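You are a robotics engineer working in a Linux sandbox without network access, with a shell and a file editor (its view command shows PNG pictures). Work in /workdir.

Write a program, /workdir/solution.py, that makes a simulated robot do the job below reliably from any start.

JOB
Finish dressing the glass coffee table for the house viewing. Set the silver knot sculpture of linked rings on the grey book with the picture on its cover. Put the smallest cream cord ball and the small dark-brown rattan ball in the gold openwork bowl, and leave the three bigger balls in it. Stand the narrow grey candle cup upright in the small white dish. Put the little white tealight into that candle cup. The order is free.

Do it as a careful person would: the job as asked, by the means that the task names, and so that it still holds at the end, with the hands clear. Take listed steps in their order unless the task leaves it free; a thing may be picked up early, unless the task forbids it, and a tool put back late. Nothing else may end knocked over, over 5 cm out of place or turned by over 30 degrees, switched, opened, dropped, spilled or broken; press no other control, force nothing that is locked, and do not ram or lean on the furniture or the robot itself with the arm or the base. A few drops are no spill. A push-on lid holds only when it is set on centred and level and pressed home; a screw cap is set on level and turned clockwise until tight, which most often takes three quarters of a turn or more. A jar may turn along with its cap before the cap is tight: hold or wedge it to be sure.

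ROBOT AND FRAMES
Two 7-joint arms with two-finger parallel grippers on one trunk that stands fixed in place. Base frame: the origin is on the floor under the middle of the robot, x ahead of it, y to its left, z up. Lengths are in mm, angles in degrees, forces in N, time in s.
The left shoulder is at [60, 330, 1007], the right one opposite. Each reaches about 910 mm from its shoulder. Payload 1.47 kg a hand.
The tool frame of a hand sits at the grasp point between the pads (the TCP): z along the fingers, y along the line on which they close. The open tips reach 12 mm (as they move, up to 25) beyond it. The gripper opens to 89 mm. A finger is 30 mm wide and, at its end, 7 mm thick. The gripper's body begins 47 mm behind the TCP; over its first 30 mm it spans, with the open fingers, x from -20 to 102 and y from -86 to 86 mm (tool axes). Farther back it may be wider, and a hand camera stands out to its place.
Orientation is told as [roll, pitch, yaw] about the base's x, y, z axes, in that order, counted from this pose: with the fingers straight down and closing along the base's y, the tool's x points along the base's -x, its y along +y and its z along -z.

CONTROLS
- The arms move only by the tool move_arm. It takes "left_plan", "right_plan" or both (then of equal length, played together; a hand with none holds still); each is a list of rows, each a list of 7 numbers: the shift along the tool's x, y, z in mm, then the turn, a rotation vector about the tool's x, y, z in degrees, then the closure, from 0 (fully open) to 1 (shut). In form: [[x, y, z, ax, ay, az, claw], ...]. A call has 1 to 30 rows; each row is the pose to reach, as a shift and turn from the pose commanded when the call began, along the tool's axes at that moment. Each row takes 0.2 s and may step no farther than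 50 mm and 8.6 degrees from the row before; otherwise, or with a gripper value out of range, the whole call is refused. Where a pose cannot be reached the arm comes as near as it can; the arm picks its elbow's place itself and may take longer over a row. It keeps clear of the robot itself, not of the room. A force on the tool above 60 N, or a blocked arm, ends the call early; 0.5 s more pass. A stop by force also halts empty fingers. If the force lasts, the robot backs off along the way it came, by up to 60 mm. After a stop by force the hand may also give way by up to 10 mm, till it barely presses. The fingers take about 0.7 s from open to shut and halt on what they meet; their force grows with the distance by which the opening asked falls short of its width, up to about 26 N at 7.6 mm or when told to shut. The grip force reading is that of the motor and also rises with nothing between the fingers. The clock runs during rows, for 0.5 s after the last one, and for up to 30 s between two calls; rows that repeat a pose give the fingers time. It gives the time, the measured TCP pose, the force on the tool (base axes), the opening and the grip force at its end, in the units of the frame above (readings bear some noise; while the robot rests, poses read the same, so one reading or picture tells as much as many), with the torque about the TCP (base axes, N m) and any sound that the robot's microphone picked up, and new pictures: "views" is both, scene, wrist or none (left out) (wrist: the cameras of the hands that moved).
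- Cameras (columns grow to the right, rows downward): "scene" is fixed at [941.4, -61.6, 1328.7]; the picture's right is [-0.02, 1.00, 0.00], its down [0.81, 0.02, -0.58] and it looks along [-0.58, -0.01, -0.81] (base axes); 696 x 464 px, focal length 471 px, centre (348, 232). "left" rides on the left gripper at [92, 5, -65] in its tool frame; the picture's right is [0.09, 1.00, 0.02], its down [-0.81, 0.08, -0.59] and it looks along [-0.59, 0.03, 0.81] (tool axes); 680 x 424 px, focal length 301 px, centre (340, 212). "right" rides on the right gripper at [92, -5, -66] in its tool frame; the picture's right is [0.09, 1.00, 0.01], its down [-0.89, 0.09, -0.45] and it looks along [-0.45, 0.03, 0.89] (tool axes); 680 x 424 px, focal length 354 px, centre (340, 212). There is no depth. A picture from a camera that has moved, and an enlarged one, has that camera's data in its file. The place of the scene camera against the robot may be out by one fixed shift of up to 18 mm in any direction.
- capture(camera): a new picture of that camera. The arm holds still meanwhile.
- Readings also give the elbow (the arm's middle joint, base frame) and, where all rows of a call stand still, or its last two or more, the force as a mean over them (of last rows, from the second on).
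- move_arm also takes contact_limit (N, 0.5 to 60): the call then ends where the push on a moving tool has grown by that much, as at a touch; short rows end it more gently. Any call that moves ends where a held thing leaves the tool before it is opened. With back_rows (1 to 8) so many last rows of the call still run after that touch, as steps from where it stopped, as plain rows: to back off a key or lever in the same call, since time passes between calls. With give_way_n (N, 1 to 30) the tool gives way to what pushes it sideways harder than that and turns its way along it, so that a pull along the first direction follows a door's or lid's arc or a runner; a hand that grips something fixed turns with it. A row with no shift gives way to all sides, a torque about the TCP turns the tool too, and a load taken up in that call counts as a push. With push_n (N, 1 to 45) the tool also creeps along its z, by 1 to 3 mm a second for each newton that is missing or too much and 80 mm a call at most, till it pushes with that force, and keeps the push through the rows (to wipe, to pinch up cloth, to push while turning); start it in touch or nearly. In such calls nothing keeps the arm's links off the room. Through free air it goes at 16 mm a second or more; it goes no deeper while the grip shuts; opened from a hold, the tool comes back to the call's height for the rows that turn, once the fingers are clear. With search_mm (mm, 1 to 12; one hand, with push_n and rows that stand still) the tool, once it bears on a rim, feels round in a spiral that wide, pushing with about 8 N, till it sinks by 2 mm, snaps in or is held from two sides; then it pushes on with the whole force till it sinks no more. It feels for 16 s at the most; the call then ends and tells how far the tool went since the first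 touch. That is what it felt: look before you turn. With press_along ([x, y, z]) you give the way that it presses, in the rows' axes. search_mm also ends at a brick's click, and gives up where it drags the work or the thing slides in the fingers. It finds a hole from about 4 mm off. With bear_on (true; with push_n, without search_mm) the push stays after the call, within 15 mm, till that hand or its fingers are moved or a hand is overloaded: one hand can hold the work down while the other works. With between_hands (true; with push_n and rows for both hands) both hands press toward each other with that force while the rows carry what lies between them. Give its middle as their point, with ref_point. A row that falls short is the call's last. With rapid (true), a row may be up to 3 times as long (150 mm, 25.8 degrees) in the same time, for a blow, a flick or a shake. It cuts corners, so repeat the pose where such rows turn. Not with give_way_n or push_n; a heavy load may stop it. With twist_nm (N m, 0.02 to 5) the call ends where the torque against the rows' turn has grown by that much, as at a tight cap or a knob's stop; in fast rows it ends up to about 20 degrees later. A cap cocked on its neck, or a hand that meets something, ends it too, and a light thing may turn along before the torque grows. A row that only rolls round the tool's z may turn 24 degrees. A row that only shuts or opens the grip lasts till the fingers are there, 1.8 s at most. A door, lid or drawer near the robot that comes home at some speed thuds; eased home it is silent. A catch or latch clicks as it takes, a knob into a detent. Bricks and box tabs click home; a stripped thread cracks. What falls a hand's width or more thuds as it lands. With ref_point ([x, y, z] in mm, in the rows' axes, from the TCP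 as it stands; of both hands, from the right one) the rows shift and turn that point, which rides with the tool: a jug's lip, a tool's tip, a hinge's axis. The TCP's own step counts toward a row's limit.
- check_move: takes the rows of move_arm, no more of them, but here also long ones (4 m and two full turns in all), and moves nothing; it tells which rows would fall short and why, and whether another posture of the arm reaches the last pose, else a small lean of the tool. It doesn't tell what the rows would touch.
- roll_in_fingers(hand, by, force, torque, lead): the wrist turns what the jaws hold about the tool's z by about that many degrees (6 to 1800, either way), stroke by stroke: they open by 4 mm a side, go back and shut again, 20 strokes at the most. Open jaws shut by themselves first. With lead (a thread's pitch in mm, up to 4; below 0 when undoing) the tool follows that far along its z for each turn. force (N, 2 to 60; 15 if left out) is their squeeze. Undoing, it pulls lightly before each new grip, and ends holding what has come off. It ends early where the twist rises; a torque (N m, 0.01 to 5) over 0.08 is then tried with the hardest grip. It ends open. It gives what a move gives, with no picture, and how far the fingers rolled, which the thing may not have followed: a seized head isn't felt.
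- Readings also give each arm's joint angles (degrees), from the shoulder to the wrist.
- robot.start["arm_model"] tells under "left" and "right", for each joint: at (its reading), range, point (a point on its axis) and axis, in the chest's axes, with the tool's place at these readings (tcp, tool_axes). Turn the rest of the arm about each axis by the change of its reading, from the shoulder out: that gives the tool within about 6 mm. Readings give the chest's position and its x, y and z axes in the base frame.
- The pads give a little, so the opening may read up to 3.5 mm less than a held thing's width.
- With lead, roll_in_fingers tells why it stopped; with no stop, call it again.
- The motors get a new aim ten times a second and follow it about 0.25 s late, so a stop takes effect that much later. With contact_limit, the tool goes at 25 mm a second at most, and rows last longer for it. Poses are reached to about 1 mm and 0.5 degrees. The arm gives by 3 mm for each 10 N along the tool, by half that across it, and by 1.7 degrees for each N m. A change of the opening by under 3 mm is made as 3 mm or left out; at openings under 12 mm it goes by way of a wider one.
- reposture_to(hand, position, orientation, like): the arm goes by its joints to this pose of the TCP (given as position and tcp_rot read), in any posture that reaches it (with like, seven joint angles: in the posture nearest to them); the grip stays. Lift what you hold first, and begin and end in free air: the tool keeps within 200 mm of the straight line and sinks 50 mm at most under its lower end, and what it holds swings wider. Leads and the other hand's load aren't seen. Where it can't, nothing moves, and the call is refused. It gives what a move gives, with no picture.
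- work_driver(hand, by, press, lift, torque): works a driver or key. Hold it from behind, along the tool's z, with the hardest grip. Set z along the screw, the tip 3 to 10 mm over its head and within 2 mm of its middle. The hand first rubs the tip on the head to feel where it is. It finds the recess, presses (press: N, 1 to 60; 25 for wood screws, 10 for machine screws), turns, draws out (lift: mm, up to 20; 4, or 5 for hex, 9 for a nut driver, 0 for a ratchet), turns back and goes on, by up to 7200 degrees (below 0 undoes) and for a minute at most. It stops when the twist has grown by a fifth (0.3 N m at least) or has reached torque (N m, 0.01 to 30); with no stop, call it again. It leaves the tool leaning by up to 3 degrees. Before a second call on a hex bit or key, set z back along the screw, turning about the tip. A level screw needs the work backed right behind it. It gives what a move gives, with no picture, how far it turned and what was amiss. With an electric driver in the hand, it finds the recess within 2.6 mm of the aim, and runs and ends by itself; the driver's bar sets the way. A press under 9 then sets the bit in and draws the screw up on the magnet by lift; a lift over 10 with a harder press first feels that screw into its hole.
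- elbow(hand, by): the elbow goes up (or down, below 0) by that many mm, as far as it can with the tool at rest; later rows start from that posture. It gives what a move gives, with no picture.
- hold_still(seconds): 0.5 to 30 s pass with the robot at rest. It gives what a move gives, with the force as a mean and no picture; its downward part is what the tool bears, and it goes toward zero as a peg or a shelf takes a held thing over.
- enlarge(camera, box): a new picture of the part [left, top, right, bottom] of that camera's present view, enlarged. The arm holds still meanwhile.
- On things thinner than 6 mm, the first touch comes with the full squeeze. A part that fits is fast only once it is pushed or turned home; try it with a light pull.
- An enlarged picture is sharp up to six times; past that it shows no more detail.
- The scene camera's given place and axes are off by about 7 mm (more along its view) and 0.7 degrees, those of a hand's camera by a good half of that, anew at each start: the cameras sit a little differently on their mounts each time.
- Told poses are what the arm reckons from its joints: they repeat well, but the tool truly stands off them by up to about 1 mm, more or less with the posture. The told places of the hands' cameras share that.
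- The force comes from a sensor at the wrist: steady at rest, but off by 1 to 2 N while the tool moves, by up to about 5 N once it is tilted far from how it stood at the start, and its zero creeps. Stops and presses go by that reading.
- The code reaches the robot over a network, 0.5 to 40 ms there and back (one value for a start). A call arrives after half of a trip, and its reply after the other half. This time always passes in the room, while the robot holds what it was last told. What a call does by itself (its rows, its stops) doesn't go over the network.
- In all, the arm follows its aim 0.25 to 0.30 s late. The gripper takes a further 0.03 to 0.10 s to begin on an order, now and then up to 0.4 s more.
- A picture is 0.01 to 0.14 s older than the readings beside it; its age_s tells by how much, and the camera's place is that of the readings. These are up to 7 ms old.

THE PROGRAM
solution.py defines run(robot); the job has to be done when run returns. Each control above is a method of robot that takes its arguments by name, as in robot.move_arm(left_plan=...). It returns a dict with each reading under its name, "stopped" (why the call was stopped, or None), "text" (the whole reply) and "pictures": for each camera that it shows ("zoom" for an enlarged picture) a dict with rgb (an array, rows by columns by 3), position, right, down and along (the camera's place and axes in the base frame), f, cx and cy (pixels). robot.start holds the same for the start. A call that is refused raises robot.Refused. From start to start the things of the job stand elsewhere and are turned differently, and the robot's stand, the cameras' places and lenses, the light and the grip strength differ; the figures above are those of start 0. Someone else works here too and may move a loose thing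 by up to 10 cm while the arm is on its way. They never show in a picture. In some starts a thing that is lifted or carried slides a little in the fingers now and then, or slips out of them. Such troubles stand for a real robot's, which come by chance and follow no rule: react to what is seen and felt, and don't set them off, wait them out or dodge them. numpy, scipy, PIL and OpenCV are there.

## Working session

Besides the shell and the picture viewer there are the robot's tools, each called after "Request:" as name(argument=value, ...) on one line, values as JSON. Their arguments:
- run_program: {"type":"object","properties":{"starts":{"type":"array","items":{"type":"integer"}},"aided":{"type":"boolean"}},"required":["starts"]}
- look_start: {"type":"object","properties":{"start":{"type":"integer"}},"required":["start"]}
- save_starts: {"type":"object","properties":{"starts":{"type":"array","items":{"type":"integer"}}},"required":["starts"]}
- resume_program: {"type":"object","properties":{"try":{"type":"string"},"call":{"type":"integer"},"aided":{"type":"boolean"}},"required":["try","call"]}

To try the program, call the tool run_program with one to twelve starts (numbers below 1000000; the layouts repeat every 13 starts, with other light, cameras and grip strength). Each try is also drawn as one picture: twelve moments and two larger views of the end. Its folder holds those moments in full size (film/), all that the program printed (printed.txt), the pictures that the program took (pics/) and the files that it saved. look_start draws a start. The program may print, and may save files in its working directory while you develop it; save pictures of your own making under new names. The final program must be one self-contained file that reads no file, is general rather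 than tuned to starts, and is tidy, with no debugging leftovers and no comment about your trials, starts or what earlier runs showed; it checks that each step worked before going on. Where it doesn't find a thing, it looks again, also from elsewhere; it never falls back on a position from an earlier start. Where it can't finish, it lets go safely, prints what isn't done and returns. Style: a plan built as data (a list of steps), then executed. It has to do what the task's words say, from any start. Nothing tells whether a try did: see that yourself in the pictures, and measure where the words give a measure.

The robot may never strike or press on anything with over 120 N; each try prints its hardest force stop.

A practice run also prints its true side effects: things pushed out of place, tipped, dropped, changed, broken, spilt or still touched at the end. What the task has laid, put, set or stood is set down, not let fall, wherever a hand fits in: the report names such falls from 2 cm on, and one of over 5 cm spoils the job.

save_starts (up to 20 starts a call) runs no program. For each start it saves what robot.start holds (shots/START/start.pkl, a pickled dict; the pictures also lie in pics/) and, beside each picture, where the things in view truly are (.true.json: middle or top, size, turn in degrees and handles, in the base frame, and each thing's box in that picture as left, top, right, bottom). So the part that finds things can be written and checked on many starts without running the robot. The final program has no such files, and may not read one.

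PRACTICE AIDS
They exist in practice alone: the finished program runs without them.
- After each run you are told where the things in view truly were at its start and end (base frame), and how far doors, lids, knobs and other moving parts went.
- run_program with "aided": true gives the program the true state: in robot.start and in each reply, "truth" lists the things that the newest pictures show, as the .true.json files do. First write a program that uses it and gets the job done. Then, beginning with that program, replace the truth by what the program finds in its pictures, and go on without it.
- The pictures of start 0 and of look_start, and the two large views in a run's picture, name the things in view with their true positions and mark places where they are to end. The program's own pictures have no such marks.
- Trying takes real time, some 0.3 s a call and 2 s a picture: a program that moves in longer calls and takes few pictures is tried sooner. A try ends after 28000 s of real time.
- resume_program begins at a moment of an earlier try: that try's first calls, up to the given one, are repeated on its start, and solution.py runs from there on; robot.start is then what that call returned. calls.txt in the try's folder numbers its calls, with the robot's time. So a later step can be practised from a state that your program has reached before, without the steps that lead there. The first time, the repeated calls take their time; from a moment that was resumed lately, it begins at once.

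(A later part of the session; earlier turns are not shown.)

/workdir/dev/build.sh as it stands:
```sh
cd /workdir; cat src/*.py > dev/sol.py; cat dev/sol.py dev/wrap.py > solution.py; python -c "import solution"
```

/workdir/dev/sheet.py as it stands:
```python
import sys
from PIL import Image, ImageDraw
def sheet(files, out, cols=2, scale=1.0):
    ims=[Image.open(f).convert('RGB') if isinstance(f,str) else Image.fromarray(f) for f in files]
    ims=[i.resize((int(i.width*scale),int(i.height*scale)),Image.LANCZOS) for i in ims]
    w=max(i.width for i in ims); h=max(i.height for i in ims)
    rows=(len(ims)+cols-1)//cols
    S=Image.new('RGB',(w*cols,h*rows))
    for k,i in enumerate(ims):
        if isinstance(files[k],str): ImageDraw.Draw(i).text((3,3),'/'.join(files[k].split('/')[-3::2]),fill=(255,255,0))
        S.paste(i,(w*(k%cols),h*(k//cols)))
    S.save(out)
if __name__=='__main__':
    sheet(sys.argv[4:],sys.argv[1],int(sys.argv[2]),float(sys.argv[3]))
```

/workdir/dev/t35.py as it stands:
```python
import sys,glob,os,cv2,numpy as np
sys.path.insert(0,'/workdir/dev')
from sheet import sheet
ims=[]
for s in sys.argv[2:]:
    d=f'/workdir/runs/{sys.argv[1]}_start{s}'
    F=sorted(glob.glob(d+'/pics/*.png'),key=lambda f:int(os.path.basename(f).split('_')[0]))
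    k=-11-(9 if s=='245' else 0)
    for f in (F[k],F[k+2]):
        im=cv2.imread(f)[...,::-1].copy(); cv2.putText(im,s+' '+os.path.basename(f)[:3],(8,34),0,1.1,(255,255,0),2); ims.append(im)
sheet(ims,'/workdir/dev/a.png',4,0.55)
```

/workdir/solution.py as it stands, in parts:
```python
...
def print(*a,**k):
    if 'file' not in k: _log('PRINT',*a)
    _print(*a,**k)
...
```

Request:
run_program(starts=[264,267,269], aided=true)

```text
start 264: the program ran to its end; ended at 421 s after 276 calls; force stops 0; side effects: none; picture: runs/050_start264/film.png
truly, at the start (base frame, mm): knot sculpture middle [478.0, -313.0, 442.0], turned -2.0 degrees; grey design book middle [475.0, -87.0, 447.0], turned -83.0 degrees; small cotton cord ball middle [675.0, 38.0, 429.0], turned -91.0 degrees; small rattan ball middle [301.0, 23.0, 428.0], turned 9.0 degrees; narrow candle cup middle [664.0, -253.0, 440.0], turned 80.0 degrees; trinket dish top [271.0, -167.0, 405.0], turned -92.0 degrees; tealight middle [674.0, -146.0, 406.0], turned 18.0 degrees; votive top [664.0, -253.0, 402.0], turned 80.0 degrees; medium twine ball middle [493.0, 225.0, 470.0], turned -119.0 degrees; grey design book cover middle [477.0, -87.0, 457.0], turned to -0.0 degrees (shut 0.0, open 175.0); black photo book cover middle [489.0, -98.0, 435.0], turned to -0.0 degrees (shut 0.0, open 175.0); openwork bowl middle [460.0, 260.0, 466.0], turned -116.0 degrees; medium cotton cord ball middle [476.0, 306.0, 472.0], turned -121.0 degrees; medium cotton cord ball middle [414.0, 249.0, 471.0], turned -113.0 degrees; black photo book middle [491.0, -98.0, 417.0], turned 91.0 degrees; glass coffee table middle [463.0, 67.0, 204.0], turned -92.0 degrees
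truly, at the end (base frame, mm): knot sculpture middle [476.0, -87.0, 503.0], turned 107.0 degrees; grey design book middle [475.0, -87.0, 447.0], turned -83.0 degrees; small cotton cord ball middle [434.0, 182.0, 485.0], turned 164.0 degrees; openwork bowl top [461.0, 259.0, 426.0], turned -116.0 degrees; small rattan ball middle [543.0, 275.0, 485.0], turned 70.0 degrees; narrow candle cup middle [272.0, -168.0, 447.0], turned 109.0 degrees; trinket dish top [271.0, -167.0, 405.0], turned -92.0 degrees; tealight middle [276.0, -168.0, 416.0], turned 33.0 degrees; votive top [272.0, -168.0, 409.0], turned 109.0 degrees; medium cotton cord ball middle [477.0, 305.0, 472.0], turned -123.0 degrees; medium cotton cord ball middle [413.0, 249.0, 471.0], turned -115.0 degrees; openwork bowl middle [461.0, 259.0, 466.0], turned -116.0 degrees; medium twine ball middle [492.0, 224.0, 470.0], turned -119.0 degrees
truly, parts that move: grey design book cover turns from 0 (shut) to 175 (open) degrees: -0 at the start, -0 to -0 on the way, -0 at the end; black photo book cover turns from 0 (shut) to 175 (open) degrees: -0 at the start, -0 to -0 on the way, -0 at the end

start 267: the program ran to its end; ended at 401 s after 271 calls; force stops 0; side effects: none; picture: runs/050_start267/film.png
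truly, at the start (base frame, mm): knot sculpture middle [465.0, -263.0, 423.0], turned -7.0 degrees; grey design book middle [475.0, -64.0, 428.0], turned -93.0 degrees; small cotton cord ball middle [676.0, 66.0, 409.0], turned -96.0 degrees; small rattan ball middle [308.0, 160.0, 408.0], turned -97.0 degrees; narrow candle cup middle [634.0, -280.0, 420.0], turned -97.0 degrees; trinket dish top [274.0, -44.0, 386.0], turned 6.0 degrees; tealight middle [639.0, -58.0, 387.0], turned -72.0 degrees; votive top [634.0, -280.0, 383.0], turned -97.0 degrees; medium cotton cord ball middle [533.0, 296.0, 451.0], turned 127.0 degrees; openwork bowl middle [498.0, 327.0, 445.0], turned 132.0 degrees; medium twine ball middle [455.0, 311.0, 449.0], turned 129.0 degrees; medium cotton cord ball middle [505.0, 373.0, 450.0], turned 134.0 degrees; grey design book cover middle [476.0, -64.0, 438.0], turned to -0.0 degrees (shut 0.0, open 175.0); black photo book cover middle [480.0, -40.0, 416.0], turned to -0.0 degrees (shut 0.0, open 175.0); black photo book middle [481.0, -40.0, 398.0], turned 93.0 degrees
truly, at the end (base frame, mm): knot sculpture middle [474.0, -65.0, 483.0], turned 106.0 degrees; grey design book middle [475.0, -64.0, 428.0], turned -93.0 degrees; small cotton cord ball middle [483.0, 247.0, 465.0], turned 166.0 degrees; openwork bowl top [499.0, 327.0, 407.0], turned 132.0 degrees; small rattan ball middle [573.0, 355.0, 461.0], turned -63.0 degrees; narrow candle cup middle [273.0, -44.0, 427.0], turned -52.0 degrees; trinket dish top [274.0, -44.0, 386.0], turned 6.0 degrees; tealight middle [273.0, -45.0, 397.0], turned -41.0 degrees; votive top [273.0, -44.0, 390.0], turned -52.0 degrees; medium cotton cord ball middle [506.0, 373.0, 449.0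], turned 134.0 degrees; medium twine ball middle [456.0, 311.0, 449.0], turned 128.0 degrees; openwork bowl middle [499.0, 327.0, 445.0], turned 132.0 degrees; medium cotton cord ball middle [534.0, 295.0, 450.0], turned 129.0 degrees
truly, parts that move: grey design book cover turns from 0 (shut) to 175 (open) degrees: -0 at the start, -0 to -0 on the way, -0 at the end; black photo book cover turns from 0 (shut) to 175 (open) degrees: -0 at the start, -0 to -0 on the way, -0 at the end

start 269: the program ran to its end; ended at 426 s after 279 calls; force stops 0; side effects: none; picture: runs/050_start269/film.png
truly, at the start (base frame, mm): knot sculpture middle [394.0, -315.0, 435.0], turned 6.0 degrees; grey design book middle [486.0, -77.0, 440.0], turned 81.0 degrees; small cotton cord ball middle [655.0, 42.0, 422.0], turned -47.0 degrees; small rattan ball middle [254.0, -1.0, 421.0], turned 57.0 degrees; narrow candle cup middle [668.0, -296.0, 433.0], turned -147.0 degrees; trinket dish top [265.0, -167.0, 399.0], turned -85.0 degrees; tealight middle [665.0, -154.0, 399.0], turned 105.0 degrees; votive top [668.0, -296.0, 395.0], turned -147.0 degrees; grey design book cover middle [484.0, -76.0, 450.0], turned to -0.0 degrees (shut 0.0, open 175.0); trinket dish middle [265.0, -167.0, 402.0], turned -85.0 degrees; black photo book cover middle [473.0, -93.0, 427.0], turned to -0.0 degrees (shut 0.0, open 175.0); black photo book middle [475.0, -94.0, 410.0], turned 81.0 degrees; medium cotton cord ball middle [398.0, 230.0, 466.0], turned 69.0 degrees; medium cotton cord ball middle [450.0, 298.0, 464.0], turned 77.0 degrees
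truly, at the end (base frame, mm): knot sculpture middle [483.0, -77.0, 495.0], turned 100.0 degrees; grey design book middle [486.0, -77.0, 440.0], turned 81.0 degrees; small cotton cord ball middle [419.0, 367.0, 479.0], turned 48.0 degrees; small rattan ball middle [468.0, 232.0, 478.0], turned 84.0 degrees; narrow candle cup middle [265.0, -166.0, 441.0], turned -108.0 degrees; trinket dish top [265.0, -167.0, 399.0], turned -85.0 degrees; votive top [265.0, -166.0, 402.0], turned -108.0 degrees; medium twine ball middle [368.0, 316.0, 464.0], turned 68.0 degrees; medium cotton cord ball middle [452.0, 303.0, 464.0], turned 74.0 degrees; openwork bowl middle [406.0, 286.0, 460.0], turned 72.0 degrees; medium cotton cord ball middle [396.0, 238.0, 466.0], turned 70.0 degrees
truly, parts that move: grey design book cover turns from 0 (shut) to 175 (open) degrees: -0 at the start, -0 to -0 on the way, -0 at the end; black photo book cover turns from 0 (shut) to 175 (open) degrees: -0 at the start, -0 to -0 on the way, -0 at the end
```

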